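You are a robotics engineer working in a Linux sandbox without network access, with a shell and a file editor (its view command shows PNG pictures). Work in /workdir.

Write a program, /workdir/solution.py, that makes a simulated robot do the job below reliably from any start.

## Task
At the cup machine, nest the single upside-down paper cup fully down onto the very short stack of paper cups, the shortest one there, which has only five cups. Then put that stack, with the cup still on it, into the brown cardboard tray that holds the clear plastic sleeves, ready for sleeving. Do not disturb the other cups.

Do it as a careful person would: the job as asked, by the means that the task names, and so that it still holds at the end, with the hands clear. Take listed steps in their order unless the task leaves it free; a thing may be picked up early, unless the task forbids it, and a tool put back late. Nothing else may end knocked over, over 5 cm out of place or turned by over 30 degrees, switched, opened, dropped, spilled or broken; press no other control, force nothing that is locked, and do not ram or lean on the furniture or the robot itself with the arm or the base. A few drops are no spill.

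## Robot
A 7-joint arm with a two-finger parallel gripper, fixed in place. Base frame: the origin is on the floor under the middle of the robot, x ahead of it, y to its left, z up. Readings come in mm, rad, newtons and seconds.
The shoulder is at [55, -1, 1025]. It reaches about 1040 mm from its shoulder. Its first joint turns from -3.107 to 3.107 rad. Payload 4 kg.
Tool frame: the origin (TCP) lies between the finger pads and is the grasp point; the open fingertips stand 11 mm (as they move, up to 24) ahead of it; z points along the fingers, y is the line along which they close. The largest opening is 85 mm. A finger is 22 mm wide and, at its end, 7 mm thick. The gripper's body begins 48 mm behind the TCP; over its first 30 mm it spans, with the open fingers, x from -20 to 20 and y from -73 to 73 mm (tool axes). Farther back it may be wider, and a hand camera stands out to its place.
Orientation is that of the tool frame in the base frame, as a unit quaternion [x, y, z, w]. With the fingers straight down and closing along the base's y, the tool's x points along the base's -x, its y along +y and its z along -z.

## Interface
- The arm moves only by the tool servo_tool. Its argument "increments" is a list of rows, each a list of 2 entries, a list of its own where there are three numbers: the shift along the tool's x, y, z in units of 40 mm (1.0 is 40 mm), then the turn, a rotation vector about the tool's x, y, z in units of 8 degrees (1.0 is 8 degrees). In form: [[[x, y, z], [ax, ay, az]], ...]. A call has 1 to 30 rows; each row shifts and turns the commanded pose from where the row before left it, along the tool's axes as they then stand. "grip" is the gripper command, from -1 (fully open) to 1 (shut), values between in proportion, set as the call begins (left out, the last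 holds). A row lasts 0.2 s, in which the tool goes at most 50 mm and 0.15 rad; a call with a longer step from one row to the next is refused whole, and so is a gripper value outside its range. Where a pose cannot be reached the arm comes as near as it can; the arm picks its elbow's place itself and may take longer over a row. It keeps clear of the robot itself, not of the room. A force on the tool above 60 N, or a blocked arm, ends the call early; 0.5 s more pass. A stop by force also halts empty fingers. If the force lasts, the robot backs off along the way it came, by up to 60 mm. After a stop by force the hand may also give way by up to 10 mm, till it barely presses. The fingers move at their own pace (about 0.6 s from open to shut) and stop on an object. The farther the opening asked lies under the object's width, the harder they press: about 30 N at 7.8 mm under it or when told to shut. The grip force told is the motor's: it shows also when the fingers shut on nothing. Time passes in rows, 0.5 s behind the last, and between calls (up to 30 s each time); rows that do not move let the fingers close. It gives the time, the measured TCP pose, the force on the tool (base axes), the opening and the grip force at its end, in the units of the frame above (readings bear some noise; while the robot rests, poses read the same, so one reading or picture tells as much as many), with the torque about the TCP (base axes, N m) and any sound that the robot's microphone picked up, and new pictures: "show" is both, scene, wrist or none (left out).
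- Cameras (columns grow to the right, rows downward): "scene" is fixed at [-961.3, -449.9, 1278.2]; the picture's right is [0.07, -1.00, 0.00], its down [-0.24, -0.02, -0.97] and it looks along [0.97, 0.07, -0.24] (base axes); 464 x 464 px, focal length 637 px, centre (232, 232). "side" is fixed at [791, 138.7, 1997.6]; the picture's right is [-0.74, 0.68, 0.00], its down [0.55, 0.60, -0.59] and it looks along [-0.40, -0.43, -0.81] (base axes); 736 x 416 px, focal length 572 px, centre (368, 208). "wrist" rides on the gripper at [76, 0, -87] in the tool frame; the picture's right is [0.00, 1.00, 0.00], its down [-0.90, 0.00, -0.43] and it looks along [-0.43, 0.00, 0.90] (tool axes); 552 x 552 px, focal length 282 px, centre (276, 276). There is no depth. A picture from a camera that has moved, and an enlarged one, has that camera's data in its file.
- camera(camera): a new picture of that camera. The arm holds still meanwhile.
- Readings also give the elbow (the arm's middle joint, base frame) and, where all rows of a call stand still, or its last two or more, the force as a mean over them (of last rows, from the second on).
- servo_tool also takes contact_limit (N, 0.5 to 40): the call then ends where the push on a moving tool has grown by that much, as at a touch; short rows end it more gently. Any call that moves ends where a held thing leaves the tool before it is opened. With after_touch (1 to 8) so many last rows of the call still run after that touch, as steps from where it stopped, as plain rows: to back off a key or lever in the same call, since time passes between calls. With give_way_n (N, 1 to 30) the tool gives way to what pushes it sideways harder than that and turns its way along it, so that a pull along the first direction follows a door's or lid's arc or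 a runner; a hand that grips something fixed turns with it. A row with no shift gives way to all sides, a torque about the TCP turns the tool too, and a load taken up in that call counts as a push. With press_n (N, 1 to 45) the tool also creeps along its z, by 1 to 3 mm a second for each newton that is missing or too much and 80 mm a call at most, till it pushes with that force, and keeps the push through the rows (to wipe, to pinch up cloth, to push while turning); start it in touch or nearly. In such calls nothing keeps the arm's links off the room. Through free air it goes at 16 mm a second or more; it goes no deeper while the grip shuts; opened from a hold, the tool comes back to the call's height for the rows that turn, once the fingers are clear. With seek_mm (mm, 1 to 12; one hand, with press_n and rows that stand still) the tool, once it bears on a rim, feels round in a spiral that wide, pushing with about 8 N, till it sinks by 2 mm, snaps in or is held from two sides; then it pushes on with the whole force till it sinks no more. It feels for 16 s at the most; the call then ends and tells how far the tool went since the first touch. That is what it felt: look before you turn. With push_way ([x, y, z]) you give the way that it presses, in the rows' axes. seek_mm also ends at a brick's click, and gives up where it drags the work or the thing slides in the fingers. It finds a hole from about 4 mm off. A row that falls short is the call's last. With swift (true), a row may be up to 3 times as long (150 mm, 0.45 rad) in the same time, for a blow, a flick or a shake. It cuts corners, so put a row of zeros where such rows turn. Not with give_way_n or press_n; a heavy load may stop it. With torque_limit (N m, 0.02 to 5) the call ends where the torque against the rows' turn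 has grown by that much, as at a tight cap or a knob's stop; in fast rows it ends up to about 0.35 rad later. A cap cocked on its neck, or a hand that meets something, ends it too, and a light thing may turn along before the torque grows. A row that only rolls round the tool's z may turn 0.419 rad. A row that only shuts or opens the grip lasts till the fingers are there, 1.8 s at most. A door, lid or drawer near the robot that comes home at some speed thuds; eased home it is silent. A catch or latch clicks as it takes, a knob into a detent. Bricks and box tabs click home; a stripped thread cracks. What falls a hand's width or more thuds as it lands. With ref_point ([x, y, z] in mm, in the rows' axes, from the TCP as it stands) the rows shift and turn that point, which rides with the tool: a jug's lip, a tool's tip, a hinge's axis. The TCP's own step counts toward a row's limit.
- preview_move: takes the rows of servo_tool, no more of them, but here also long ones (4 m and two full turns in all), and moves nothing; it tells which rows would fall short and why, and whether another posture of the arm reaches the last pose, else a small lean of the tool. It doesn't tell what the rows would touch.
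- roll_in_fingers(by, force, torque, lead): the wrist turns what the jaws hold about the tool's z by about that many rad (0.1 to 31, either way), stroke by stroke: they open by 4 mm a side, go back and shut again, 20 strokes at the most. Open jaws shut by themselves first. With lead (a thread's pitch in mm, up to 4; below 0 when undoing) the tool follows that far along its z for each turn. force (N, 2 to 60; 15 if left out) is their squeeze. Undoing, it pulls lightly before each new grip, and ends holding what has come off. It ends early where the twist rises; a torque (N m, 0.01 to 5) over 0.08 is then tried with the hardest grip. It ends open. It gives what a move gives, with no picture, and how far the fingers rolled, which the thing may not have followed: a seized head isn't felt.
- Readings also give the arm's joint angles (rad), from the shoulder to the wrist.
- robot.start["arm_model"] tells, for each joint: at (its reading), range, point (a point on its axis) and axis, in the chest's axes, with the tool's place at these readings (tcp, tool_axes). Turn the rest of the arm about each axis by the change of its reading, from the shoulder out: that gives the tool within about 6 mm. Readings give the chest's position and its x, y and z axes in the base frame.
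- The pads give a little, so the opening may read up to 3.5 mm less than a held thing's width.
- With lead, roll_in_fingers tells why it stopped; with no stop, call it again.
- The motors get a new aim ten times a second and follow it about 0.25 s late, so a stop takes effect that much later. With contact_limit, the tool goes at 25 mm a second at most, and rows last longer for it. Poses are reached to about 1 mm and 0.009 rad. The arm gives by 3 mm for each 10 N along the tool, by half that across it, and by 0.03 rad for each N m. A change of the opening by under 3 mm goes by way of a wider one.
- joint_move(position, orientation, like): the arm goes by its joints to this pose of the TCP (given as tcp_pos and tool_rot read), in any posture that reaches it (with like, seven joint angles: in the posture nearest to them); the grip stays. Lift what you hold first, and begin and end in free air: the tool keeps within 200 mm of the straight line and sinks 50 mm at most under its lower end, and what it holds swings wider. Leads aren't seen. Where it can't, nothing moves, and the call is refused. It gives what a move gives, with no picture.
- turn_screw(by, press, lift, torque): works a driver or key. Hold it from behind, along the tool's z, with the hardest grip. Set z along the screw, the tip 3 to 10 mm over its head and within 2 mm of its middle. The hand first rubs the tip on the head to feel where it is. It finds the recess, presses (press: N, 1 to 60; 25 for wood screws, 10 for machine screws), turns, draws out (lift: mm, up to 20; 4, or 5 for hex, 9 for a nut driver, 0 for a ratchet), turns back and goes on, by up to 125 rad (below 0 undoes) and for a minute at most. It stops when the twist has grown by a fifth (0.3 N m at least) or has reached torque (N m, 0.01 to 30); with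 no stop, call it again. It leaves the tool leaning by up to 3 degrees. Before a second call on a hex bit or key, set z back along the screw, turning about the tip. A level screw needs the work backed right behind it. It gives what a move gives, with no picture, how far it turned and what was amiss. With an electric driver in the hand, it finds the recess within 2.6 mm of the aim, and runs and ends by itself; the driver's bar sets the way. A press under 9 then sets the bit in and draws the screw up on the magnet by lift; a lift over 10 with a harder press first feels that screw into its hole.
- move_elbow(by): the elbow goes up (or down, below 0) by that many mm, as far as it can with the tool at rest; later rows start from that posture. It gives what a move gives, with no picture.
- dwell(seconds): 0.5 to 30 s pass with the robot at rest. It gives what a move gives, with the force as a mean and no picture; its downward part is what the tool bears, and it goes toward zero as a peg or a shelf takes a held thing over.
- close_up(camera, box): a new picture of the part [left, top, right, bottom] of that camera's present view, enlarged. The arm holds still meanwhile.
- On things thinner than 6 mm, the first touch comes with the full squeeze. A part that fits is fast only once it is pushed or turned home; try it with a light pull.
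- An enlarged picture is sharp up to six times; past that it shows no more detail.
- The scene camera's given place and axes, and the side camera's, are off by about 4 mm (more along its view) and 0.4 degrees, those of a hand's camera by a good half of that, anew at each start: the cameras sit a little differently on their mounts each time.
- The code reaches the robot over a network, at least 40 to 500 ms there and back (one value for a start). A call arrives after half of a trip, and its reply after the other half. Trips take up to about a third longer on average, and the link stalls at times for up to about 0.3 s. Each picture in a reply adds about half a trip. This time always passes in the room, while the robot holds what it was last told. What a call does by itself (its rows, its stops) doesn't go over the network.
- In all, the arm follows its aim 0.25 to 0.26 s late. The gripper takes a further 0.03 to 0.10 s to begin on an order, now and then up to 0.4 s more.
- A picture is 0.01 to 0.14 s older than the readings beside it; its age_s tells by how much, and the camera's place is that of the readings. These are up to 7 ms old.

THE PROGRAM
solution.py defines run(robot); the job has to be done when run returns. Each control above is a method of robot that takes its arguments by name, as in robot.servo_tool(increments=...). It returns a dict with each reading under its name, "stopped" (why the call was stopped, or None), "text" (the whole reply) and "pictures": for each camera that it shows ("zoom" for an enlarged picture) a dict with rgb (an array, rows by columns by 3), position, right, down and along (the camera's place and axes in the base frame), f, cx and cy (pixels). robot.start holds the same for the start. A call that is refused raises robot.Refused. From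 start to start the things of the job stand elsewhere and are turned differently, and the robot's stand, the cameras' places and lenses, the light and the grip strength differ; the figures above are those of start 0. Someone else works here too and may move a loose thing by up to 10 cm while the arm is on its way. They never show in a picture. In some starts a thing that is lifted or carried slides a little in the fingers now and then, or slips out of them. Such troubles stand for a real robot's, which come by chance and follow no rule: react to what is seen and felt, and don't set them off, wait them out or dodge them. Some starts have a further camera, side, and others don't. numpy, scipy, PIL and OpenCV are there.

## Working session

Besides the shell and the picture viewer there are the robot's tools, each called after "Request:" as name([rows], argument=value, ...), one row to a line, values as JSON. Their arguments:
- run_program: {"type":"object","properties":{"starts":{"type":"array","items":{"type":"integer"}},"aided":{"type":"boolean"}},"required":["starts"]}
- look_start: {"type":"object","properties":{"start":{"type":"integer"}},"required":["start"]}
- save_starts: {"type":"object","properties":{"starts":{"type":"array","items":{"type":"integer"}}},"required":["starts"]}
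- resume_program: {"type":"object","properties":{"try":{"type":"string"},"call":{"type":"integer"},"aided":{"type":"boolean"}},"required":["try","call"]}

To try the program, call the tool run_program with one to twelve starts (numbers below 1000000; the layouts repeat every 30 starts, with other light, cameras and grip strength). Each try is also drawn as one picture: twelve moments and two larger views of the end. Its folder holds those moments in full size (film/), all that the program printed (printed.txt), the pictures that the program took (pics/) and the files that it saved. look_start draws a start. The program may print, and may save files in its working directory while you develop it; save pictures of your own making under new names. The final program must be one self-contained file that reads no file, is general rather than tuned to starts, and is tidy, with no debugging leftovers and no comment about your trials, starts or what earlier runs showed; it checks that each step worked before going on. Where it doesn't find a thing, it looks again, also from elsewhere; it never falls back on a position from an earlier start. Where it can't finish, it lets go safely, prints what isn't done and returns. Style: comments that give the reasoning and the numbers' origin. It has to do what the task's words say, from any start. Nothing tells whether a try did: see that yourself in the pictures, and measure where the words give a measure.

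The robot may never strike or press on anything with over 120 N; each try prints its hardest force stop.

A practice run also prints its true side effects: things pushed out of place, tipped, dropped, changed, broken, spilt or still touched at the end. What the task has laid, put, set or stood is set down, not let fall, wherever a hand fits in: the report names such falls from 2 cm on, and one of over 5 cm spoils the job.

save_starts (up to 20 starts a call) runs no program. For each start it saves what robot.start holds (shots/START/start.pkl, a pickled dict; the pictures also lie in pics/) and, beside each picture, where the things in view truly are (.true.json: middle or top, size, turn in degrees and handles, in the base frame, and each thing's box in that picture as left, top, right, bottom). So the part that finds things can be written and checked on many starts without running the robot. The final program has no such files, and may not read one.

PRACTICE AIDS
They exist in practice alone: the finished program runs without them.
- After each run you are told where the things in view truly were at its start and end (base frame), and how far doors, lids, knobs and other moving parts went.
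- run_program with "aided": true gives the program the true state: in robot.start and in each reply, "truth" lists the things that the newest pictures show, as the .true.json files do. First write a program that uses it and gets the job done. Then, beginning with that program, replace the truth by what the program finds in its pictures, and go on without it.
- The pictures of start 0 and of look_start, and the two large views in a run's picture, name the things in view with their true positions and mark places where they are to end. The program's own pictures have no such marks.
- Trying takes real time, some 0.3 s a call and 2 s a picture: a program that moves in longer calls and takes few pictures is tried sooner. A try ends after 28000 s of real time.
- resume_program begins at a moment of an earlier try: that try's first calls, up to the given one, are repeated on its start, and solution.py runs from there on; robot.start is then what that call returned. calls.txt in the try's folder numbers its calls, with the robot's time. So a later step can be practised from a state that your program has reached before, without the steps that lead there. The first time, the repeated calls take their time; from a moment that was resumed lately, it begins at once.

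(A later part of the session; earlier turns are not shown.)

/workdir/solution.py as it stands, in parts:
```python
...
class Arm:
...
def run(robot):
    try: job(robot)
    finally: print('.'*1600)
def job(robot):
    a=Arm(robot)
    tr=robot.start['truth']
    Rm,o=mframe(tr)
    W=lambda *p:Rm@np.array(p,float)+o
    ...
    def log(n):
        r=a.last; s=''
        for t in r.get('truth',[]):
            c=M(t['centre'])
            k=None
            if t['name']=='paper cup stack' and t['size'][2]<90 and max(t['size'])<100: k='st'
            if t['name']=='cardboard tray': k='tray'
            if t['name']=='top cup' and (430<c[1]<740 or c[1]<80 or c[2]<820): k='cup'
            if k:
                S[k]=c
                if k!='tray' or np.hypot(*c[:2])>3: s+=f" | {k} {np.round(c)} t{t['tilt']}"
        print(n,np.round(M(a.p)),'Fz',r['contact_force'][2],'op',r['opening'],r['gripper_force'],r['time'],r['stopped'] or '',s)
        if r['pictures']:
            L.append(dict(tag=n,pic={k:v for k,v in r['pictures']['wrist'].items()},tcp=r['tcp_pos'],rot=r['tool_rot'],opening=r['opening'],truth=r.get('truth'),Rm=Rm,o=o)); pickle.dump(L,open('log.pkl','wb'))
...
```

Request:
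run_program(starts=[0,19], aided=true)

```text
start 0: the program ran to its end; ended at 66 s after 28 calls; force stops 0; side effects: none; picture: runs/006_start0/film.png
truly, at the start (base frame, mm): paper cup stack middle [569.0, -389.0, 970.0], turned 37.0 degrees; cardboard tray middle [128.0, -612.0, 784.0], turned -135.0 degrees; main switch middle [-68.0, -710.0, 1310.0], turned to 90.0 degrees (shut 0.0, open 90.0); top cup middle [242.0, -483.0, 859.0], turned 174.0 degrees; top cup middle [259.0, -434.0, 859.0], turned 134.0 degrees; top cup middle [336.0, -472.0, 918.0], turned -80.0 degrees; paper cup stack middle [241.0, -483.0, 815.0], turned 174.0 degrees; top cup middle [306.0, -601.0, 968.0], turned 119.0 degrees; paper cup stack middle [259.0, -434.0, 815.0], turned 134.0 degrees; top cup middle [323.0, -353.0, 876.0], turned -105.0 degrees; top cup middle [336.0, -410.0, 880.0], turned -135.0 degrees; cup shell stack middle [275.0, -711.0, 1180.0], turned -135.0 degrees; paper cup stack middle [306.0, -601.0, 916.0], turned 119.0 degrees
truly, at the end (base frame, mm): paper cup stack middle [125.0, -629.0, 797.0], turned -37.0 degrees; cardboard tray middle [128.0, -612.0, 784.0], turned -135.0 degrees; top cup middle [242.0, -483.0, 859.0], turned 174.0 degrees; top cup middle [259.0, -434.0, 859.0], turned 134.0 degrees; top cup middle [125.0, -629.0, 812.0], turned 151.0 degrees; paper cup stack middle [241.0, -483.0, 815.0], turned 174.0 degrees; top cup middle [306.0, -601.0, 968.0], turned 119.0 degrees; paper cup stack middle [247.0, -576.0, 821.0], turned -57.0 degrees; paper cup stack middle [269.0, -529.0, 819.0], turned 55.0 degrees; paper cup stack middle [306.0, -601.0, 916.0], turned 119.0 degrees; paper cup stack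 middle [259.0, -434.0, 815.0], turned 134.0 degrees; top cup middle [336.0, -472.0, 918.0], turned -80.0 degrees; paper cup stack middle [336.0, -473.0, 865.0], turned -80.0 degrees; plastic sleeve middle [122.0, -632.0, 761.0]; top cup middle [336.0, -410.0, 880.0], turned -135.0 degrees; block of sleeves middle [124.0, -632.0, 757.0]
truly, parts that move: main switch turns from 0 (shut) to 90 (open) degrees: 90 at the start, 90 to 90 on the way, 90 at the end; deck stop button slides from 0 (shut) to 3 (open) mm: -0 at the start, -0 to -0 on the way, -0 at the end; deck start button slides from 0 (shut) to 3 (open) mm: -0 at the start, -0 to -0 on the way, -0 at the end
 50.1 18.0 45.6   | st [-10. 475. 988.] t0 | cup [ -10.  475. 1003.] t0
turn [-59. 379. 974.] Fz -0.4 op 50.1 17.7 48.6   | st [-59. 378. 978.] t0
carry [-48.  19. 974.] Fz -0.9 op 50.1 17.6 52.4   | st [-49.  19. 978.] t0 | cup [-49.  19. 993.] t0
overtray [ 10. -13. 851.] Fz 0.3 op 50.1 17.7 54.8   | st [ 10. -13. 854.] t0 | cup [ 10. -13. 869.] t0
set [ 11. -13. 799.] Fz 0.9 op 50.1 17.7 58.5 stopped in row 12: the force on the tool changed by as much as was asked; the commanded pose now lies on the row's line, as far along as the tool got  | st [ 11. -13. 796.] t1 | cup [ 11. -13. 811.] t1
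open [ 11. -13. 799.] Fz 0.5 op 64.5 0.0 60.4   | st [ 10. -14. 797.] t1 | cup [ 10. -14. 812.] t1
up [ 10. -13. 898.] Fz 0.2 op 64.5 0.0 62.5   | st [ 10. -14. 797.] t1 | cup [ 10. -14. 812.] t1
end [-101.   61. 1000.] Fz -0.9 op 64.5 0.0 65.1   | st [ 10. -14. 797.] t1 | cup [ 10. -14. 812.] t1
................................................................................................................................................................................................................................................................................................................................................................................................................................................................................................................................................................................................................................................................................................................................................................................................................................................................................................................................................................................................................................................................................................................................................................................................................................................................................................................................................................................................................................................................................................................................................................................................................................................................

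start 19: the program ran to its end; ended at 62 s after 28 calls; force stops 0; side effects: none; picture: runs/006_start19/film.png
truly, at the start (base frame, mm): paper cup stack middle [460.0, 568.0, 970.0], turned -109.0 degrees; cardboard tray middle [683.0, 129.0, 784.0], turned -45.0 degrees; top cup middle [424.0, 323.0, 876.0], turned -15.0 degrees; top cup middle [385.0, 360.0, 872.0], turned 151.0 degrees; top cup middle [543.0, 336.0, 918.0], turned 10.0 degrees; top cup middle [481.0, 336.0, 880.0], turned -45.0 degrees; top cup middle [559.0, 398.0, 939.0], turned 105.0 degrees; top cup middle [505.0, 259.0, 859.0], turned -136.0 degrees; top cup middle [581.0, 445.0, 977.0], turned -78.0 degrees; top cup middle [511.0, 379.0, 880.0], turned -135.0 degrees; paper cup stack middle [423.0, 325.0, 823.0], turned -15.0 degrees; paper cup stack middle [543.0, 336.0, 865.0], turned 10.0 degrees; paper cup stack middle [384.0, 361.0, 821.0], turned 151.0 degrees; top cup middle [553.0, 242.0, 859.0], turned -96.0 degrees; paper cup stack middle [560.0, 398.0, 886.0], turned 105.0 degrees; paper cup stack middle [481.0, 338.0, 825.0], turned -45.0 degrees
truly, at the end (base frame, mm): paper cup stack middle [696.0, 124.0, 797.0], turned 176.0 degrees; cardboard tray middle [683.0, 129.0, 784.0], turned -45.0 degrees; top cup middle [553.0, 242.0, 859.0], turned -96.0 degrees; top cup middle [505.0, 259.0, 859.0], turned -136.0 degrees; top cup middle [695.0, 124.0, 812.0], turned -144.0 degrees; paper cup stack middle [554.0, 241.0, 815.0], turned -96.0 degrees; top cup middle [672.0, 307.0, 968.0], turned -151.0 degrees; paper cup stack middle [647.0, 247.0, 821.0], turned 33.0 degrees; paper cup stack middle [599.0, 269.0, 819.0], turned 145.0 degrees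; paper cup stack middle [672.0, 306.0, 916.0], turned -151.0 degrees; paper cup stack middle [505.0, 259.0, 815.0], turned -136.0 degrees; top cup middle [543.0, 336.0, 918.0], turned 10.0 degrees; paper cup stack middle [543.0, 336.0, 865.0], turned 10.0 degrees; plastic sleeve middle [701.0, 123.0, 761.0]; block of sleeves middle [702.0, 124.0, 757.0]; top cup middle [481.0, 336.0, 880.0], turned -45.0 degrees
truly, parts that move: deck stop button slides from 0 (shut) to 3 (open) mm: -0 at the start, -0 to -0 on the way, -0 at the end; deck start button slides from 0 (shut) to 3 (open) mm: -0 at the start, -0 to -0 on the way, -0 at the end
p 50.4 26.4 46.1   | st [-10. 474. 985.] t0 | cup [ -10.  474. 1000.] t0
turn [-58. 381. 978.] Fz -1.0 op 50.4 26.3 48.4   | st [-59. 380. 979.] t0
carry [-50.  21. 977.] Fz 0.0 op 50.4 26.0 51.7   | st [-52.  21. 978.] t1 | cup [-52.  21. 993.] t1
overtray [  9. -11. 850.] Fz 0.5 op 50.4 25.5 53.5   | st [  8. -12. 850.] t1 | cup [  8. -11. 865.] t1
set [  7. -12. 796.] Fz 1.9 op 50.4 26.2 56.9 stopped in row 13: the force on the tool changed by as much as was asked; the commanded pose now lies on the row's line, as far along as the tool got  | st [  6. -13. 797.] t1 | cup [  6. -12. 811.] t1
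open [  7. -11. 796.] Fz 0.3 op 64.6 0.1 58.2   | st [  6. -13. 797.] t1 | cup [  5. -12. 812.] t1
up [  7. -13. 897.] Fz -0.7 op 64.6 0.1 59.7   | st [  6. -13. 797.] t1 | cup [  5. -12. 812.] t1
end [-101.   57. 1000.] Fz 0.2 op 64.6 0.1 62.4   | st [  6. -13. 797.] t1 | cup [  5. -12. 812.] t1
................................................................................................................................................................................................................................................................................................................................................................................................................................................................................................................................................................................................................................................................................................................................................................................................................................................................................................................................................................................................................................................................................................................................................................................................................................................................................................................................................................................................................................................................................................................................................................................................................................................................
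```

```bash
cd /workdir; for d in $(ls -d runs/* | tail -2); do echo $d; grep -v '^\.\.\.' $d/printed.txt | cut -c1-220; done
```

```text
runs/006_start0
survey [-100.  480. 1150.] Fz -0.3 op 84.8 0.0 4.4   | st [154. 470. 970.] t0 | cup [-13. 542. 775.] t0
survey2 [  19.  499. 1100.] Fz 0.4 op 84.8 0.1 6.7   | st [154. 470. 970.] t0
overcup [-13. 563. 900.] Fz 0.0 op 84.8 0.0 9.5   | st [154. 470. 970.] t0 | cup [-13. 542. 775.] t0
overcup2 [-13. 542. 830.] Fz 0.0 op 66.5 0.0 11.4   | st [154. 470. 970.] t0 | cup [-13. 542. 775.] t0
atcup [-14. 542. 788.] Fz 0.8 op 66.5 0.1 13.3   | st [154. 470. 970.] t0 | cup [-13. 542. 775.] t0
grip [-14. 542. 788.] Fz -0.2 op 45.5 17.8 15.6   | st [154. 470. 970.] t0 | cup [-15. 542. 776.] t1
lift [-14. 542. 850.] Fz -0.4 op 45.5 17.4 17.4   | st [154. 470. 970.] t0 | cup [-13. 542. 838.] t1
az 90
high [ -14.  543. 1059.] Fz -0.4 op 45.5 17.5 20.2   | st [154. 470. 970.] t0 | cup [ -13.  544. 1047.] t1
near [  99.  470. 1056.] Fz 0.0 op 45.5 17.3 22.5   | st [154. 470. 970.] t0 | cup [  98.  470. 1044.] t1
off [ 0.4 -0.2 12.4]
above [ 154.  470. 1049.] Fz 0.8 op 45.5 17.9 24.1   | st [154. 470. 970.] t0 | cup [ 154.  470. 1037.] t1
down [154. 470. 998.] Fz 0.1 op 45.5 17.8 28.1 stopped in row 12: the force on the tool changed by as much as was asked; the commanded pose now lies on the row's line, as far along as the tool got  | st [154. 470. 971.] 
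ease [154. 470. 998.] Fz -1.0 op 45.5 17.7 29.5   | st [154. 470. 971.] t1 | cup [153. 470. 986.] t1
slide [124. 475. 999.] Fz -0.5 op 45.5 17.9 32.0   | st [124. 476. 972.] t1 | cup [124. 476. 987.] t1
open [124. 475. 999.] Fz 0.4 op 59.8 0.1 33.8   | st [125. 476. 970.] t0 | cup [125. 476. 985.] t0
up [ 125.  475. 1044.] Fz -0.6 op 59.8 0.1 35.2   | st [125. 476. 970.] t0 | cup [125. 476. 985.] t0
low [125. 476. 967.] Fz -0.3 op 59.8 0.1 39.8   | st [125. 476. 970.] t0 | cup [125. 476. 985.] t0
grip2 [125. 476. 968.] Fz 0.7 op 50.1 17.6 41.7   | st [125. 476. 971.] t0 | cup [125. 476. 986.] t0
lift2 [125. 476. 985.] Fz -0.1 op 50.1 17.8 43.4   | st [125. 476. 988.] t0 | cup [ 125.  476. 1003.] t0
out [-11. 475. 985.] Fz -0.2 op 50.1 18.0 45.6   | st [-10. 475. 988.] t0 | cup [ -10.  475. 1003.] t0
turn [-59. 379. 974.] Fz -0.4 op 50.1 17.7 48.6   | st [-59. 378. 978.] t0
carry [-48.  19. 974.] Fz -0.9 op 50.1 17.6 52.4   | st [-49.  19. 978.] t0 | cup [-49.  19. 993.] t0
overtray [ 10. -13. 851.] Fz 0.3 op 50.1 17.7 54.8   | st [ 10. -13. 854.] t0 | cup [ 10. -13. 869.] t0
set [ 11. -13. 799.] Fz 0.9 op 50.1 17.7 58.5 stopped in row 12: the force on the tool changed by as much as was asked; the commanded pose now lies on the row's line, as far along as the tool got  | st [ 11. -13. 796.] t
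open [ 11. -13. 799.] Fz 0.5 op 64.5 0.0 60.4   | st [ 10. -14. 797.] t1 | cup [ 10. -14. 812.] t1
up [ 10. -13. 898.] Fz 0.2 op 64.5 0.0 62.5   | st [ 10. -14. 797.] t1 | cup [ 10. -14. 812.] t1
end [-101.   61. 1000.] Fz -0.9 op 64.5 0.0 65.1   | st [ 10. -14. 797.] t1 | cup [ 10. -14. 812.] t1
runs/006_start19
survey [-100.  480. 1150.] Fz 0.0 op 85.3 0.0 14.6   | st [153. 468. 970.] t0 | cup [-14. 542. 775.] t0
survey2 [  20.  500. 1101.] Fz 0.3 op 85.3 0.1 16.3   | st [153. 468. 970.] t0
overcup [-17. 559. 901.] Fz -0.4 op 85.3 0.0 18.6   | st [153. 468. 970.] t0 | cup [-14. 542. 775.] t0
overcup2 [-16. 541. 828.] Fz 0.0 op 66.1 0.1 19.9   | st [153. 468. 970.] t0 | cup [-14. 542. 775.] t0
atcup [-14. 541. 787.] Fz 0.1 op 66.1 0.1 21.2   | st [153. 468. 970.] t0 | cup [-14. 542. 775.] t0
grip [-14. 541. 787.] Fz 0.3 op 45.8 21.0 22.7   | st [153. 468. 970.] t0 | cup [-13. 542. 775.] t1
lift [-13. 542. 850.] Fz -1.0 op 45.8 20.4 23.9   | st [153. 468. 970.] t0 | cup [-12. 544. 838.] t1
az 66
high [ -13.  544. 1060.] Fz -0.3 op 45.8 20.4 26.0   | st [153. 468. 970.] t0 | cup [ -13.  544. 1048.] t1
near [  97.  468. 1056.] Fz 0.2 op 45.8 20.9 27.7   | st [153. 468. 970.] t0 | cup [  98.  469. 1044.] t1
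off [-1.1 -1.  11.5]
above [ 151.  466. 1048.] Fz -0.4 op 45.8 20.9 28.8   | st [153. 468. 970.] t0 | cup [ 151.  467. 1036.] t1
down [151. 467. 997.] Fz 0.6 op 45.8 21.1 32.2 stopped in row 12: the force on the tool changed by as much as was asked; the commanded pose now lies on the row's line, as far along as the tool got  | st [152. 469. 971.] 
ease [151. 468. 998.] Fz 0.3 op 45.8 20.8 33.1   | st [151. 470. 972.] t1 | cup [151. 470. 987.] t1
slide [123. 475. 999.] Fz -0.1 op 45.8 20.8 34.9   | st [124. 476. 973.] t1 | cup [124. 476. 987.] t1
open [124. 475. 999.] Fz -0.5 op 59.9 0.0 36.2   | st [124. 476. 970.] t0 | cup [124. 476. 985.] t0
up [ 123.  476. 1047.] Fz 0.3 op 59.9 0.1 37.3   | st [124. 476. 970.] t0 | cup [124. 476. 985.] t0
low [124. 478. 970.] Fz -0.3 op 59.9 0.0 41.5   | st [124. 476. 970.] t0 | cup [124. 476. 985.] t0
grip2 [124. 478. 970.] Fz -0.4 op 50.4 25.9 43.4   | st [124. 476. 971.] t0 | cup [124. 476. 985.] t0
lift2 [124. 476. 986.] Fz -0.8 op 50.4 26.1 44.4   | st [124. 474. 987.] t0 | cup [ 124.  474. 1001.] t0
out [-10. 476. 985.] Fz -0.8 op 50.4 26.4 46.1   | st [-10. 474. 985.] t0 | cup [ -10.  474. 1000.] t0
turn [-58. 381. 978.] Fz -1.0 op 50.4 26.3 48.4   | st [-59. 380. 979.] t0
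carry [-50.  21. 977.] Fz 0.0 op 50.4 26.0 51.7   | st [-52.  21. 978.] t1 | cup [-52.  21. 993.] t1
overtray [  9. -11. 850.] Fz 0.5 op 50.4 25.5 53.5   | st [  8. -12. 850.] t1 | cup [  8. -11. 865.] t1
set [  7. -12. 796.] Fz 1.9 op 50.4 26.2 56.9 stopped in row 13: the force on the tool changed by as much as was asked; the commanded pose now lies on the row's line, as far along as the tool got  | st [  6. -13. 797.] t
open [  7. -11. 796.] Fz 0.3 op 64.6 0.1 58.2   | st [  6. -13. 797.] t1 | cup [  5. -12. 812.] t1
up [  7. -13. 897.] Fz -0.7 op 64.6 0.1 59.7   | st [  6. -13. 797.] t1 | cup [  5. -12. 812.] t1
end [-101.   57. 1000.] Fz 0.2 op 64.6 0.1 62.4   | st [  6. -13. 797.] t1 | cup [  5. -12. 812.] t1
```

```bash
cd /workdir
python3 - <<'E'
s=open('solution.py').read()
s=s.replace("""    try: job(robot)
    finally: print('.'*1600)
""","""    job(robot)
LOG=open('log.txt','w')
def print(*a):
    LOG.write(' '.join(map(str,a))+'\\n'); LOG.flush()
""").replace("r['stopped'] or ''","(r['stopped'] or '')[:60]")
open('solution.py','w').write(s); open('aided1.py','w').write(s)
E
```

```text
(no output)
```

Request:
run_program(starts=[2,3,4,5,6,7,8,9,10,11,12,14], aided=true)

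```text
start 2: the program crashed; ended at 9 s after 3 calls; force stops 0; side effects: none; picture: runs/007_start2/film.png
truly, at the start (base frame, mm): paper cup stack middle [675.0, 71.0, 970.0], turned -160.0 degrees; cardboard tray middle [524.0, -392.0, 784.0], turned -90.0 degrees; top cup middle [476.0, -18.0, 872.0], turned 106.0 degrees; top cup middle [478.0, -72.0, 876.0], turned -60.0 degrees; top cup middle [528.0, -103.0, 880.0], turned -90.0 degrees; top cup middle [571.0, -146.0, 918.0], turned -35.0 degrees; paper cup stack middle [477.0, -16.0, 821.0], turned 106.0 degrees; top cup middle [627.0, -114.0, 939.0], turned 60.0 degrees; paper cup stack middle [479.0, -70.0, 823.0], turned -60.0 degrees; top cup middle [579.0, -94.0, 880.0], turned 180.0 degrees; top cup middle [676.0, -96.0, 977.0], turned -123.0 degrees; top cup middle [491.0, -174.0, 859.0], turned 179.0 degrees; paper cup stack middle [529.0, -102.0, 825.0], turned -90.0 degrees; paper cup stack middle [572.0, -147.0, 865.0], turned -35.0 degrees; paper cup stack middle [627.0, -115.0, 886.0], turned 60.0 degrees; paper cup stack middle [676.0, -96.0, 924.0], turned -123.0 degrees
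truly, at the end (base frame, mm): paper cup stack middle [675.0, 71.0, 970.0], turned -160.0 degrees; cardboard tray middle [524.0, -392.0, 784.0], turned -90.0 degrees; deck stop button middle [717.0, 79.0, 955.0], slid to -0.0 (shut 0.0, open 3.0); deck start button middle [717.0, 53.0, 955.0], slid to -0.0 (shut 0.0, open 3.0); top cup middle [476.0, -18.0, 872.0], turned 106.0 degrees; top cup middle [676.0, -96.0, 977.0], turned -123.0 degrees; top cup middle [627.0, -114.0, 939.0], turned 60.0 degrees; top cup middle [478.0, -72.0, 876.0], turned -60.0 degrees; top cup middle [758.0, -40.0, 964.0], turned 13.0 degrees; paper cup stack middle [676.0, -96.0, 924.0], turned -123.0 degrees; top cup middle [579.0, -94.0, 880.0], turned 180.0 degrees; top cup middle [528.0, -103.0, 880.0], turned -90.0 degrees; paper cup stack middle [477.0, -16.0, 821.0], turned 106.0 degrees; top cup middle [715.0, -129.0, 993.0], turned 137.0 degrees; top cup middle [571.0, -146.0, 918.0], turned -35.0 degrees; top cup middle [733.0, -83.0, 939.0], turned 178.0 degrees
truly, parts that move: deck stop button slides from 0 (shut) to 3 (open) mm: -0 at the start, -0 to -0 on the way, -0 at the end; deck start button slides from 0 (shut) to 3 (open) mm: -0 at the start, -0 to -0 on the way, -0 at the end
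Traceback (most recent call last):
  File "solution.py", line 40, in run
    job(robot)
    ~~~^^^^^^^
  File "solution.py", line 76, in job
    c=S['cup']
      ~^^^^^^^
KeyError: 'cup'

start 3: the program ran to its end; ended at 63 s after 28 calls; force stops 0; side effects: none; picture: runs/007_start3/film.png
truly, at the start (base frame, mm): paper cup stack middle [660.0, 138.0, 970.0], turned -66.0 degrees; cardboard tray middle [524.0, -342.0, 784.0], turned -90.0 degrees; top cup middle [563.0, 440.0, 947.0], turned 130.0 degrees; paper cup stack middle [563.0, 440.0, 895.0], turned 130.0 degrees; top cup middle [476.0, 32.0, 872.0], turned 106.0 degrees; top cup middle [510.0, 553.0, 956.0], turned -61.0 degrees; top cup middle [478.0, -22.0, 876.0], turned -60.0 degrees; top cup middle [385.0, 545.0, 876.0], turned -115.0 degrees; top cup middle [510.0, 200.0, 775.0], turned -90.0 degrees; paper cup stack middle [477.0, 34.0, 821.0], turned 106.0 degrees; paper cup stack middle [510.0, 553.0, 903.0], turned -61.0 degrees; top cup middle [280.0, 535.0, 876.0], turned 111.0 degrees; deck start button middle [717.0, 103.0, 955.0], slid to -0.0 (shut 0.0, open 3.0); paper cup stack middle [563.0, 440.0, 809.0], turned 130.0 degrees; top cup middle [528.0, -53.0, 880.0], turned -90.0 degrees; paper cup stack middle [479.0, -20.0, 823.0], turned -60.0 degrees
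truly, at the end (base frame, mm): paper cup stack middle [533.0, -354.0, 797.0], turned -143.0 degrees; cardboard tray middle [524.0, -342.0, 784.0], turned -90.0 degrees; top cup middle [512.0, -171.0, 859.0], turned -141.0 degrees; top cup middle [491.0, -124.0, 859.0], turned 179.0 degrees; top cup middle [533.0, -354.0, 812.0], turned -167.0 degrees; paper cup stack middle [512.0, -172.0, 815.0], turned -141.0 degrees; top cup middle [642.0, -209.0, 968.0], turned 164.0 degrees; paper cup stack middle [582.0, -233.0, 821.0], turned -12.0 degrees; paper cup stack middle [564.0, -184.0, 819.0], turned 100.0 degrees; paper cup stack middle [642.0, -209.0, 916.0], turned 164.0 degrees; paper cup stack middle [490.0, -124.0, 815.0], turned 179.0 degrees; top cup middle [571.0, -96.0, 918.0], turned -35.0 degrees; paper cup stack middle [572.0, -97.0, 865.0], turned -35.0 degrees; plastic sleeve middle [531.0, -365.0, 766.0]; block of sleeves middle [534.0, -360.0, 757.0]; plastic sleeve middle [530.0, -389.0, 767.0]
truly, parts that move: deck start button slides from 0 (shut) to 3 (open) mm: -0 at the start, -0 to -0 on the way, -0 at the end; deck stop button slides from 0 (shut) to 3 (open) mm: -0 at the start, -0 to -0 on the way, -0 at the end

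start 4: the program crashed; ended at 7 s after 3 calls; force stops 0; side effects: none; picture: runs/007_start4/film.png
truly, at the start (base frame, mm): paper cup stack middle [513.0, -404.0, 970.0], turned 39.0 degrees; cardboard tray middle [93.0, -648.0, 784.0], turned -135.0 degrees; top cup middle [224.0, -470.0, 859.0], turned 134.0 degrees; top cup middle [206.0, -518.0, 859.0], turned 174.0 degrees; paper cup stack middle [224.0, -470.0, 815.0], turned 134.0 degrees; top cup middle [288.0, -389.0, 876.0], turned -105.0 degrees; paper cup stack middle [205.0, -518.0, 815.0], turned 174.0 degrees; top cup middle [301.0, -507.0, 918.0], turned -80.0 degrees; top cup middle [301.0, -446.0, 880.0], turned -135.0 degrees
truly, at the end (base frame, mm): paper cup stack middle [513.0, -404.0, 970.0], turned 39.0 degrees; cardboard tray middle [93.0, -648.0, 784.0], turned -135.0 degrees; deck stop button middle [563.0, -451.0, 955.0], slid to -0.0 (shut 0.0, open 3.0); deck start button middle [544.0, -469.0, 955.0], slid to -0.0 (shut 0.0, open 3.0); top cup middle [324.0, -349.0, 872.0], turned 61.0 degrees; top cup middle [410.0, -546.0, 977.0], turned -168.0 degrees; top cup middle [363.0, -524.0, 939.0], turned 15.0 degrees; top cup middle [288.0, -389.0, 876.0], turned -105.0 degrees; top cup middle [509.0, -564.0, 964.0], turned -32.0 degrees; paper cup stack middle [410.0, -546.0, 924.0], turned -168.0 degrees; top cup middle [343.0, -476.0, 880.0], turned 135.0 degrees; top cup middle [301.0, -446.0, 880.0], turned -135.0 degrees; paper cup stack middle [326.0, -349.0, 821.0], turned 61.0 degrees; top cup middle [415.0, -597.0, 993.0], turned 92.0 degrees; top cup middle [301.0, -507.0, 918.0], turned -80.0 degrees; top cup middle [460.0, -577.0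, 939.0], turned 133.0 degrees
truly, parts that move: deck stop button slides from 0 (shut) to 3 (open) mm: -0 at the start, -0 to -0 on the way, -0 at the end; deck start button slides from 0 (shut) to 3 (open) mm: -0 at the start, -0 to -0 on the way, -0 at the end
Traceback (most recent call last):
  File "solution.py", line 40, in run
    job(robot)
    ~~~^^^^^^^
  File "solution.py", line 76, in job
    c=S['cup']
      ~^^^^^^^
KeyError: 'cup'

start 5: the program crashed; ended at 7 s after 3 calls; force stops 0; side effects: none; picture: runs/007_start5/film.png
truly, at the start (base frame, mm): paper cup stack middle [668.0, 70.0, 970.0], turned 72.0 degrees; cardboard tray middle [524.0, -392.0, 784.0], turned -90.0 degrees; top cup middle [491.0, -174.0, 859.0], turned 179.0 degrees; top cup middle [512.0, -221.0, 859.0], turned -141.0 degrees; top cup middle [478.0, -72.0, 876.0], turned -60.0 degrees; top cup middle [571.0, -146.0, 918.0], turned -35.0 degrees; top cup middle [528.0, -103.0, 880.0], turned -90.0 degrees; paper cup stack middle [490.0, -174.0, 815.0], turned 179.0 degrees; paper cup stack middle [512.0, -222.0, 815.0], turned -141.0 degrees; top cup middle [642.0, -259.0, 968.0], turned 164.0 degrees; top cup middle [476.0, -18.0, 872.0], turned 106.0 degrees; paper cup stack middle [572.0, -147.0, 865.0], turned -35.0 degrees; paper cup stack middle [479.0, -70.0, 823.0], turned -60.0 degrees; top cup middle [627.0, -114.0, 939.0], turned 60.0 degrees; paper cup stack middle [642.0, -259.0, 916.0], turned 164.0 degrees; paper cup stack middle [529.0, -102.0, 825.0], turned -90.0 degrees
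truly, at the end (base frame, mm): paper cup stack middle [668.0, 70.0, 970.0], turned 72.0 degrees; cardboard tray middle [524.0, -392.0, 784.0], turned -90.0 degrees; deck stop button middle [717.0, 79.0, 955.0], slid to -0.0 (shut 0.0, open 3.0); deck start button middle [717.0, 53.0, 955.0], slid to -0.0 (shut 0.0, open 3.0); top cup middle [476.0, -18.0, 872.0], turned 106.0 degrees; top cup middle [676.0, -96.0, 977.0], turned -123.0 degrees; top cup middle [627.0, -114.0, 939.0], turned 60.0 degrees; top cup middle [478.0, -72.0, 876.0], turned -60.0 degrees; top cup middle [758.0, -40.0, 964.0], turned 13.0 degrees; paper cup stack middle [676.0, -96.0, 924.0], turned -123.0 degrees; top cup middle [579.0, -94.0, 880.0], turned 180.0 degrees; top cup middle [528.0, -103.0, 880.0], turned -90.0 degrees; paper cup stack middle [477.0, -16.0, 821.0], turned 106.0 degrees; top cup middle [715.0, -129.0, 993.0], turned 137.0 degrees; top cup middle [571.0, -146.0, 918.0], turned -35.0 degrees; top cup middle [733.0, -83.0, 939.0], turned 178.0 degrees
truly, parts that move: deck stop button slides from 0 (shut) to 3 (open) mm: -0 at the start, -0 to -0 on the way, -0 at the end; deck start button slides from 0 (shut) to 3 (open) mm: -0 at the start, -0 to -0 on the way, -0 at the end
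Traceback (most recent call last):
  File "solution.py", line 40, in run
    job(robot)
    ~~~^^^^^^^
  File "solution.py", line 76, in job
    c=S['cup']
      ~^^^^^^^
KeyError: 'cup'

start 6: the program crashed; ended at 4 s after 3 calls; force stops 0; side effects: none; picture: runs/007_start6/film.png
truly, at the start (base frame, mm): paper cup stack middle [589.0, -395.0, 970.0], turned 27.0 degrees; cardboard tray middle [164.0, -648.0, 784.0], turned -135.0 degrees; top cup middle [395.0, -349.0, 872.0], turned 61.0 degrees; top cup middle [359.0, -389.0, 876.0], turned -105.0 degrees; top cup middle [371.0, -446.0, 880.0], turned -135.0 degrees; paper cup stack middle [397.0, -349.0, 821.0], turned 61.0 degrees; top cup middle [371.0, -507.0, 918.0], turned -80.0 degrees; top cup middle [434.0, -524.0, 939.0], turned 15.0 degrees; top cup middle [414.0, -476.0, 880.0], turned 135.0 degrees; paper cup stack middle [360.0, -388.0, 823.0], turned -105.0 degrees; top cup middle [481.0, -546.0, 977.0], turned -168.0 degrees; top cup middle [295.0, -470.0, 859.0], turned 134.0 degrees; deck start button middle [615.0, -469.0, 955.0], slid to -0.0 (shut 0.0, open 3.0); paper cup stack middle [373.0, -445.0, 825.0], turned -135.0 degrees; paper cup stack middle [434.0, -525.0, 886.0], turned 15.0 degrees; paper cup stack middle [371.0, -508.0, 865.0], turned -80.0 degrees
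truly, at the end (base frame, mm): paper cup stack middle [589.0, -395.0, 970.0], turned 27.0 degrees; cardboard tray middle [164.0, -648.0, 784.0], turned -135.0 degrees; deck stop button middle [634.0, -451.0, 955.0], slid to -0.0 (shut 0.0, open 3.0); deck start button middle [615.0, -469.0, 955.0], slid to -0.0 (shut 0.0, open 3.0); top cup middle [395.0, -349.0, 872.0], turned 61.0 degrees; top cup middle [481.0, -546.0, 977.0], turned -168.0 degrees; top cup middle [434.0, -524.0, 939.0], turned 15.0 degrees; top cup middle [579.0, -564.0, 964.0], turned -32.0 degrees; top cup middle [359.0, -389.0, 876.0], turned -105.0 degrees; paper cup stack middle [481.0, -546.0, 924.0], turned -168.0 degrees; top cup middle [414.0, -476.0, 880.0], turned 135.0 degrees; top cup middle [371.0, -446.0, 880.0], turned -135.0 degrees; paper cup stack middle [397.0, -349.0, 821.0], turned 61.0 degrees; top cup middle [486.0, -597.0, 993.0], turned 92.0 degrees; top cup middle [530.0, -577.0, 939.0], turned 133.0 degrees; top cup middle [371.0, -507.0, 918.0], turned -80.0 degrees
truly, parts that move: deck start button slides from 0 (shut) to 3 (open) mm: -0 at the start, -0 to -0 on the way, -0 at the end; deck stop button slides from 0 (shut) to 3 (open) mm: -0 at the start, -0 to -0 on the way, -0 at the end
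Traceback (most recent call last):
  File "solution.py", line 40, in run
    job(robot)
    ~~~^^^^^^^
  File "solution.py", line 76, in job
    c=S['cup']
      ~^^^^^^^
KeyError: 'cup'

start 7: the program ran to its end; ended at 50 s after 28 calls; force stops 0; side effects: none; picture: runs/007_start7/film.png
truly, at the start (base frame, mm): paper cup stack middle [552.0, -376.0, 970.0], turned -9.0 degrees; cardboard tray middle [128.0, -612.0, 784.0], turned -135.0 degrees; top cup middle [709.0, -87.0, 947.0], turned 85.0 degrees; paper cup stack middle [710.0, -87.0, 895.0], turned 85.0 degrees; top cup middle [752.0, 30.0, 956.0], turned -106.0 degrees; top cup middle [658.0, 113.0, 876.0], turned -160.0 degrees; top cup middle [576.0, 180.0, 876.0], turned 66.0 degrees; top cup middle [359.0, -314.0, 872.0], turned 61.0 degrees; paper cup stack middle [752.0, 31.0, 903.0], turned -106.0 degrees; top cup middle [502.0, -219.0, 775.0], turned -135.0 degrees; top cup middle [502.0, 247.0, 876.0], turned -135.0 degrees; counted cup stack middle [658.0, 113.0, 823.0], turned -160.0 degrees; counted cup stack middle [576.0, 180.0, 823.0], turned 66.0 degrees; paper cup stack middle [710.0, -87.0, 809.0], turned 85.0 degrees; paper cup stack middle [361.0, -314.0, 821.0], turned 61.0 degrees; top cup middle [323.0, -353.0, 876.0], turned -105.0 degrees
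truly, at the end (base frame, mm): paper cup stack middle [125.0, -626.0, 797.0], turned -84.0 degrees; cardboard tray middle [128.0, -612.0, 784.0], turned -135.0 degrees; top cup middle [242.0, -483.0, 859.0], turned 174.0 degrees; top cup middle [259.0, -435.0, 859.0], turned 134.0 degrees; top cup middle [125.0, -626.0, 812.0], turned 150.0 degrees; paper cup stack middle [241.0, -483.0, 815.0], turned 174.0 degrees; top cup middle [306.0, -601.0, 968.0], turned 119.0 degrees; paper cup stack middle [247.0, -576.0, 821.0], turned -57.0 degrees; paper cup stack middle [306.0, -601.0, 916.0], turned 119.0 degrees; paper cup stack middle [269.0, -529.0, 819.0], turned 55.0 degrees; paper cup stack middle [259.0, -434.0, 815.0], turned 134.0 degrees; top cup middle [336.0, -472.0, 918.0], turned -80.0 degrees; paper cup stack middle [336.0, -473.0, 865.0], turned -80.0 degrees; plastic sleeve middle [122.0, -632.0, 761.0]; top cup middle [336.0, -410.0, 880.0], turned -135.0 degrees; block of sleeves middle [124.0, -632.0, 757.0]
truly, parts that move: deck start button slides from 0 (shut) to 3 (open) mm: -0 at the start, -0 to -0 on the way, -0 at the end; deck stop button slides from 0 (shut) to 3 (open) mm: -0 at the start, -0 to -0 on the way, -0 at the end

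start 8: the program crashed; ended at 5 s after 3 calls; force stops 0; side effects: none; picture: runs/007_start8/film.png
truly, at the start (base frame, mm): paper cup stack middle [524.0, -401.0, 970.0], turned -141.0 degrees; cardboard tray middle [93.0, -648.0, 784.0], turned -135.0 degrees; top cup middle [324.0, -349.0, 872.0], turned 61.0 degrees; top cup middle [288.0, -389.0, 876.0], turned -105.0 degrees; top cup middle [301.0, -446.0, 880.0], turned -135.0 degrees; top cup middle [301.0, -507.0, 918.0], turned -80.0 degrees; top cup middle [363.0, -524.0, 939.0], turned 15.0 degrees; paper cup stack middle [326.0, -349.0, 821.0], turned 61.0 degrees; top cup middle [410.0, -546.0, 977.0], turned -168.0 degrees; top cup middle [343.0, -476.0, 880.0], turned 135.0 degrees; paper cup stack middle [289.0, -388.0, 823.0], turned -105.0 degrees; top cup middle [224.0, -470.0, 859.0], turned 134.0 degrees; paper cup stack middle [301.0, -508.0, 865.0], turned -80.0 degrees; paper cup stack middle [302.0, -445.0, 825.0], turned -135.0 degrees; paper cup stack middle [363.0, -525.0, 886.0], turned 15.0 degrees; paper cup stack middle [410.0, -546.0, 924.0], turned -168.0 degrees
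truly, at the end (base frame, mm): paper cup stack middle [524.0, -401.0, 970.0], turned -141.0 degrees; cardboard tray middle [93.0, -648.0, 784.0], turned -135.0 degrees; deck stop button middle [563.0, -451.0, 955.0], slid to -0.0 (shut 0.0, open 3.0); deck start button middle [544.0, -469.0, 955.0], slid to -0.0 (shut 0.0, open 3.0); top cup middle [324.0, -349.0, 872.0], turned 61.0 degrees; top cup middle [410.0, -546.0, 977.0], turned -168.0 degrees; top cup middle [363.0, -524.0, 939.0], turned 15.0 degrees; top cup middle [288.0, -389.0, 876.0], turned -105.0 degrees; top cup middle [508.0, -564.0, 964.0], turned -32.0 degrees; paper cup stack middle [410.0, -546.0, 924.0], turned -168.0 degrees; top cup middle [343.0, -476.0, 880.0], turned 135.0 degrees; top cup middle [301.0, -446.0, 880.0], turned -135.0 degrees; paper cup stack middle [326.0, -349.0, 821.0], turned 61.0 degrees; top cup middle [415.0, -597.0, 993.0], turned 92.0 degrees; top cup middle [301.0, -507.0, 918.0], turned -80.0 degrees; top cup middle [460.0, -577.0, 939.0], turned 133.0 degrees
truly, parts that move: deck stop button slides from 0 (shut) to 3 (open) mm: -0 at the start, -0 to -0 on the way, -0 at the end; deck start button slides from 0 (shut) to 3 (open) mm: -0 at the start, -0 to -0 on the way, -0 at the end
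Traceback (most recent call last):
  File "solution.py", line 40, in run
    job(robot)
    ~~~^^^^^^^
  File "solution.py", line 76, in job
    c=S['cup']
      ~^^^^^^^
KeyError: 'cup'

start 9: the program ran to its end; ended at 53 s after 28 calls; force stops 0; side effects: none; picture: runs/007_start9/film.png
truly, at the start (base frame, mm): paper cup stack middle [492.0, -393.0, 970.0], turned -136.0 degrees; cardboard tray middle [58.0, -612.0, 784.0], turned -135.0 degrees; top cup middle [189.0, -435.0, 859.0], turned 134.0 degrees; top cup middle [171.0, -483.0, 859.0], turned 174.0 degrees; top cup middle [265.0, -472.0, 918.0], turned -80.0 degrees; top cup middle [252.0, -353.0, 876.0], turned -105.0 degrees; top cup middle [265.0, -410.0, 880.0], turned -135.0 degrees; top cup middle [236.0, -601.0, 968.0], turned 119.0 degrees; paper cup stack middle [189.0, -434.0, 815.0], turned 134.0 degrees; paper cup stack middle [170.0, -483.0, 815.0], turned 174.0 degrees; paper cup stack middle [265.0, -473.0, 865.0], turned -80.0 degrees; top cup middle [327.0, -488.0, 939.0], turned 15.0 degrees; top cup middle [289.0, -314.0, 872.0], turned 61.0 degrees; paper cup stack middle [235.0, -601.0, 916.0], turned 119.0 degrees; cup shell stack middle [204.0, -711.0, 1180.0], turned -135.0 degrees; top cup middle [308.0, -441.0, 880.0], turned 135.0 degrees
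truly, at the end (base frame, mm): paper cup stack middle [57.0, -627.0, 797.0], turned 150.0 degrees; cardboard tray middle [58.0, -612.0, 784.0], turned -135.0 degrees; top cup middle [171.0, -483.0, 859.0], turned 174.0 degrees; top cup middle [189.0, -435.0, 859.0], turned 134.0 degrees; top cup middle [57.0, -627.0, 812.0], turned 151.0 degrees; paper cup stack middle [170.0, -483.0, 815.0], turned 174.0 degrees; top cup middle [236.0, -601.0, 968.0], turned 119.0 degrees; paper cup stack middle [176.0, -576.0, 821.0], turned -57.0 degrees; paper cup stack middle [198.0, -529.0, 819.0], turned 55.0 degrees; paper cup stack middle [235.0, -601.0, 916.0], turned 119.0 degrees; paper cup stack middle [189.0, -434.0, 815.0], turned 134.0 degrees; top cup middle [265.0, -472.0, 918.0], turned -80.0 degrees; paper cup stack middle [265.0, -473.0, 865.0], turned -80.0 degrees; plastic sleeve middle [51.0, -632.0, 761.0]; top cup middle [265.0, -410.0, 880.0], turned -135.0 degrees; block of sleeves middle [53.0, -632.0, 757.0]
truly, parts that move: deck stop button slides from 0 (shut) to 3 (open) mm: -0 at the start, -0 to -0 on the way, -0 at the end; deck start button slides from 0 (shut) to 3 (open) mm: -0 at the start, -0 to -0 on the way, -0 at the end

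start 10: the program ran to its end; ended at 60 s after 28 calls; force stops 0; side effects: none; picture: runs/007_start10/film.png
truly, at the start (base frame, mm): paper cup stack middle [660.0, 81.0, 970.0], turned -162.0 degrees; cardboard tray middle [524.0, -392.0, 784.0], turned -90.0 degrees; top cup middle [476.0, -18.0, 872.0], turned 106.0 degrees; top cup middle [478.0, -72.0, 876.0], turned -60.0 degrees; top cup middle [528.0, -103.0, 880.0], turned -90.0 degrees; top cup middle [571.0, -146.0, 918.0], turned -35.0 degrees; paper cup stack middle [477.0, -16.0, 821.0], turned 106.0 degrees; top cup middle [627.0, -114.0, 939.0], turned 60.0 degrees; paper cup stack middle [479.0, -70.0, 823.0], turned -60.0 degrees; top cup middle [579.0, -94.0, 880.0], turned 180.0 degrees; top cup middle [676.0, -96.0, 977.0], turned -123.0 degrees; top cup middle [491.0, -174.0, 859.0], turned 179.0 degrees; paper cup stack middle [529.0, -102.0, 825.0], turned -90.0 degrees; paper cup stack middle [572.0, -147.0, 865.0], turned -35.0 degrees; paper cup stack middle [627.0, -115.0, 886.0], turned 60.0 degrees; deck start button middle [717.0, 53.0, 955.0], slid to -0.0 (shut 0.0, open 3.0)
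truly, at the end (base frame, mm): paper cup stack middle [533.0, -404.0, 797.0], turned 122.0 degrees; cardboard tray middle [524.0, -392.0, 784.0], turned -90.0 degrees; top cup middle [512.0, -221.0, 859.0], turned -141.0 degrees; top cup middle [491.0, -174.0, 859.0], turned 179.0 degrees; top cup middle [533.0, -404.0, 812.0], turned -166.0 degrees; paper cup stack middle [512.0, -222.0, 815.0], turned -141.0 degrees; top cup middle [642.0, -259.0, 968.0], turned 164.0 degrees; paper cup stack middle [582.0, -283.0, 821.0], turned -12.0 degrees; paper cup stack middle [642.0, -259.0, 916.0], turned 164.0 degrees; paper cup stack middle [564.0, -234.0, 819.0], turned 100.0 degrees; paper cup stack middle [490.0, -174.0, 815.0], turned 179.0 degrees; top cup middle [571.0, -146.0, 918.0], turned -35.0 degrees; paper cup stack middle [572.0, -147.0, 865.0], turned -35.0 degrees; plastic sleeve middle [533.0, -411.0, 761.0]; top cup middle [528.0, -103.0, 880.0], turned -90.0 degrees; block of sleeves middle [534.0, -410.0, 757.0]
truly, parts that move: deck start button slides from 0 (shut) to 3 (open) mm: -0 at the start, -0 to -0 on the way, -0 at the end; deck stop button slides from 0 (shut) to 3 (open) mm: -0 at the start, -0 to -0 on the way, -0 at the end

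start 11: the program ran to its end; ended at 48 s after 22 calls; force stops 0; side effects: none; picture: runs/007_start11/film.png
truly, at the start (base frame, mm): paper cup stack middle [623.0, 80.0, 970.0], turned 127.0 degrees; cardboard tray middle [474.0, -392.0, 784.0], turned -90.0 degrees; top cup middle [513.0, 390.0, 947.0], turned 130.0 degrees; paper cup stack middle [513.0, 390.0, 895.0], turned 130.0 degrees; top cup middle [460.0, 503.0, 956.0], turned -61.0 degrees; paper cup stack middle [460.0, 503.0, 903.0], turned -61.0 degrees; top cup middle [335.0, 495.0, 876.0], turned -115.0 degrees; top cup middle [426.0, -18.0, 872.0], turned 106.0 degrees; top cup middle [230.0, 485.0, 876.0], turned 111.0 degrees; top cup middle [460.0, 150.0, 775.0], turned -90.0 degrees; paper cup stack middle [513.0, 390.0, 809.0], turned 130.0 degrees; deck start button middle [667.0, 53.0, 955.0], slid to -0.0 (shut 0.0, open 3.0); counted cup stack middle [335.0, 495.0, 823.0], turned -115.0 degrees; top cup middle [428.0, -72.0, 876.0], turned -60.0 degrees; paper cup stack middle [427.0, -16.0, 821.0], turned 106.0 degrees; counted cup stack middle [230.0, 485.0, 823.0], turned 111.0 degrees
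truly, at the end (base frame, mm): paper cup stack middle [457.0, 45.0, 785.0], turned 140.0 degrees; cardboard tray middle [474.0, -392.0, 784.0], turned -90.0 degrees; top cup middle [426.0, -18.0, 872.0], turned 106.0 degrees; top cup middle [457.0, 45.0, 800.0], turned -76.0 degrees; paper cup stack middle [427.0, -16.0, 821.0], turned 106.0 degrees; top cup middle [428.0, -72.0, 876.0], turned -60.0 degrees; deck start button middle [667.0, 53.0, 955.0], slid to -0.0 (shut 0.0, open 3.0); top cup middle [478.0, -103.0, 880.0], turned -90.0 degrees; top cup middle [529.0, -94.0, 880.0], turned 180.0 degrees; paper cup stack middle [541.0, -41.0, 817.0], turned 53.0 degrees; paper cup stack middle [429.0, -70.0, 823.0], turned -60.0 degrees; top cup middle [577.0, -114.0, 939.0], turned 60.0 degrees; paper cup stack middle [479.0, -102.0, 825.0], turned -90.0 degrees; top cup middle [626.0, -96.0, 977.0], turned -123.0 degrees; paper cup stack middle [591.0, -58.0, 825.0], turned 28.0 degrees; paper cup stack middle [530.0, -94.0, 825.0], turned 180.0 degrees
truly, parts that move: deck start button slides from 0 (shut) to 3 (open) mm: -0 at the start, -0 to -0 on the way, -0 at the end; deck stop button slides from 0 (shut) to 3 (open) mm: -0 at the start, -0 to -0 on the way, -0 at the end

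start 12: the program crashed; ended at 5 s after 3 calls; force stops 0; side effects: none; picture: runs/007_start12/film.png
truly, at the start (base frame, mm): paper cup stack middle [529.0, -424.0, 970.0], turned 96.0 degrees; cardboard tray middle [93.0, -648.0, 784.0], turned -135.0 degrees; top cup middle [324.0, -349.0, 872.0], turned 61.0 degrees; top cup middle [288.0, -389.0, 876.0], turned -105.0 degrees; top cup middle [301.0, -446.0, 880.0], turned -135.0 degrees; top cup middle [301.0, -507.0, 918.0], turned -80.0 degrees; paper cup stack middle [326.0, -349.0, 821.0], turned 61.0 degrees; paper cup stack middle [289.0, -388.0, 823.0], turned -105.0 degrees; top cup middle [363.0, -524.0, 939.0], turned 15.0 degrees; top cup middle [343.0, -476.0, 880.0], turned 135.0 degrees; top cup middle [224.0, -470.0, 859.0], turned 134.0 degrees; top cup middle [410.0, -546.0, 977.0], turned -168.0 degrees; paper cup stack middle [302.0, -445.0, 825.0], turned -135.0 degrees; paper cup stack middle [301.0, -508.0, 865.0], turned -80.0 degrees; paper cup stack middle [363.0, -525.0, 886.0], turned 15.0 degrees; paper cup stack middle [410.0, -546.0, 924.0], turned -168.0 degrees
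truly, at the end (base frame, mm): paper cup stack middle [529.0, -424.0, 970.0], turned 96.0 degrees; cardboard tray middle [93.0, -648.0, 784.0], turned -135.0 degrees; deck stop button middle [563.0, -451.0, 955.0], slid to -0.0 (shut 0.0, open 3.0); deck start button middle [544.0, -469.0, 955.0], slid to -0.0 (shut 0.0, open 3.0); top cup middle [324.0, -349.0, 872.0], turned 61.0 degrees; top cup middle [410.0, -546.0, 977.0], turned -168.0 degrees; top cup middle [363.0, -524.0, 939.0], turned 15.0 degrees; top cup middle [288.0, -389.0, 876.0], turned -105.0 degrees; top cup middle [509.0, -564.0, 964.0], turned -32.0 degrees; paper cup stack middle [410.0, -546.0, 924.0], turned -168.0 degrees; top cup middle [343.0, -476.0, 880.0], turned 135.0 degrees; top cup middle [301.0, -446.0, 880.0], turned -135.0 degrees; paper cup stack middle [326.0, -349.0, 821.0], turned 61.0 degrees; top cup middle [415.0, -597.0, 993.0], turned 92.0 degrees; top cup middle [460.0, -577.0, 939.0], turned 133.0 degrees; top cup middle [301.0, -507.0, 918.0], turned -80.0 degrees
truly, parts that move: deck stop button slides from 0 (shut) to 3 (open) mm: -0 at the start, -0 to -0 on the way, -0 at the end; deck start button slides from 0 (shut) to 3 (open) mm: -0 at the start, -0 to -0 on the way, -0 at the end
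Traceback (most recent call last):
  File "solution.py", line 40, in run
    job(robot)
    ~~~^^^^^^^
  File "solution.py", line 76, in job
    c=S['cup']
      ~^^^^^^^
KeyError: 'cup'

start 14: the program ran to its end; ended at 51 s after 28 calls; force stops 0; side effects: none; picture: runs/007_start14/film.png
truly, at the start (base frame, mm): paper cup stack middle [466.0, -446.0, 970.0], turned -130.0 degrees; cardboard tray middle [58.0, -683.0, 784.0], turned -135.0 degrees; top cup middle [289.0, -385.0, 872.0], turned 61.0 degrees; top cup middle [252.0, -424.0, 876.0], turned -105.0 degrees; top cup middle [265.0, -481.0, 880.0], turned -135.0 degrees; top cup middle [265.0, -543.0, 918.0], turned -80.0 degrees; top cup middle [327.0, -559.0, 939.0], turned 15.0 degrees; top cup middle [375.0, -581.0, 977.0], turned -168.0 degrees; paper cup stack middle [291.0, -384.0, 821.0], turned 61.0 degrees; top cup middle [308.0, -511.0, 880.0], turned 135.0 degrees; paper cup stack middle [254.0, -424.0, 823.0], turned -105.0 degrees; top cup middle [189.0, -505.0, 859.0], turned 134.0 degrees; deck start button middle [509.0, -505.0, 955.0], slid to -0.0 (shut 0.0, open 3.0); paper cup stack middle [375.0, -581.0, 924.0], turned -168.0 degrees; paper cup stack middle [265.0, -544.0, 865.0], turned -80.0 degrees; paper cup stack middle [267.0, -481.0, 825.0], turned -135.0 degrees
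truly, at the end (base frame, mm): paper cup stack middle [54.0, -695.0, 797.0], turned 155.0 degrees; cardboard tray middle [58.0, -683.0, 784.0], turned -135.0 degrees; top cup middle [171.0, -554.0, 859.0], turned 174.0 degrees; top cup middle [189.0, -505.0, 859.0], turned 134.0 degrees; top cup middle [54.0, -696.0, 812.0], turned 150.0 degrees; paper cup stack middle [170.0, -554.0, 815.0], turned 174.0 degrees; top cup middle [236.0, -672.0, 968.0], turned 119.0 degrees; paper cup stack middle [176.0, -647.0, 821.0], turned -57.0 degrees; paper cup stack middle [198.0, -600.0, 819.0], turned 55.0 degrees; paper cup stack middle [236.0, -672.0, 916.0], turned 119.0 degrees; paper cup stack middle [189.0, -505.0, 815.0], turned 134.0 degrees; top cup middle [265.0, -543.0, 918.0], turned -80.0 degrees; paper cup stack middle [265.0, -544.0, 865.0], turned -80.0 degrees; plastic sleeve middle [51.0, -704.0, 761.0]; plastic sleeve middle [27.0, -721.0, 770.0]; top cup middle [265.0, -481.0, 880.0], turned -135.0 degrees
truly, parts that move: deck start button slides from 0 (shut) to 3 (open) mm: -0 at the start, -0 to -0 on the way, -0 at the end; deck stop button slides from 0 (shut) to 3 (open) mm: -0 at the start, -0 to -0 on the way, -0 at the end
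```

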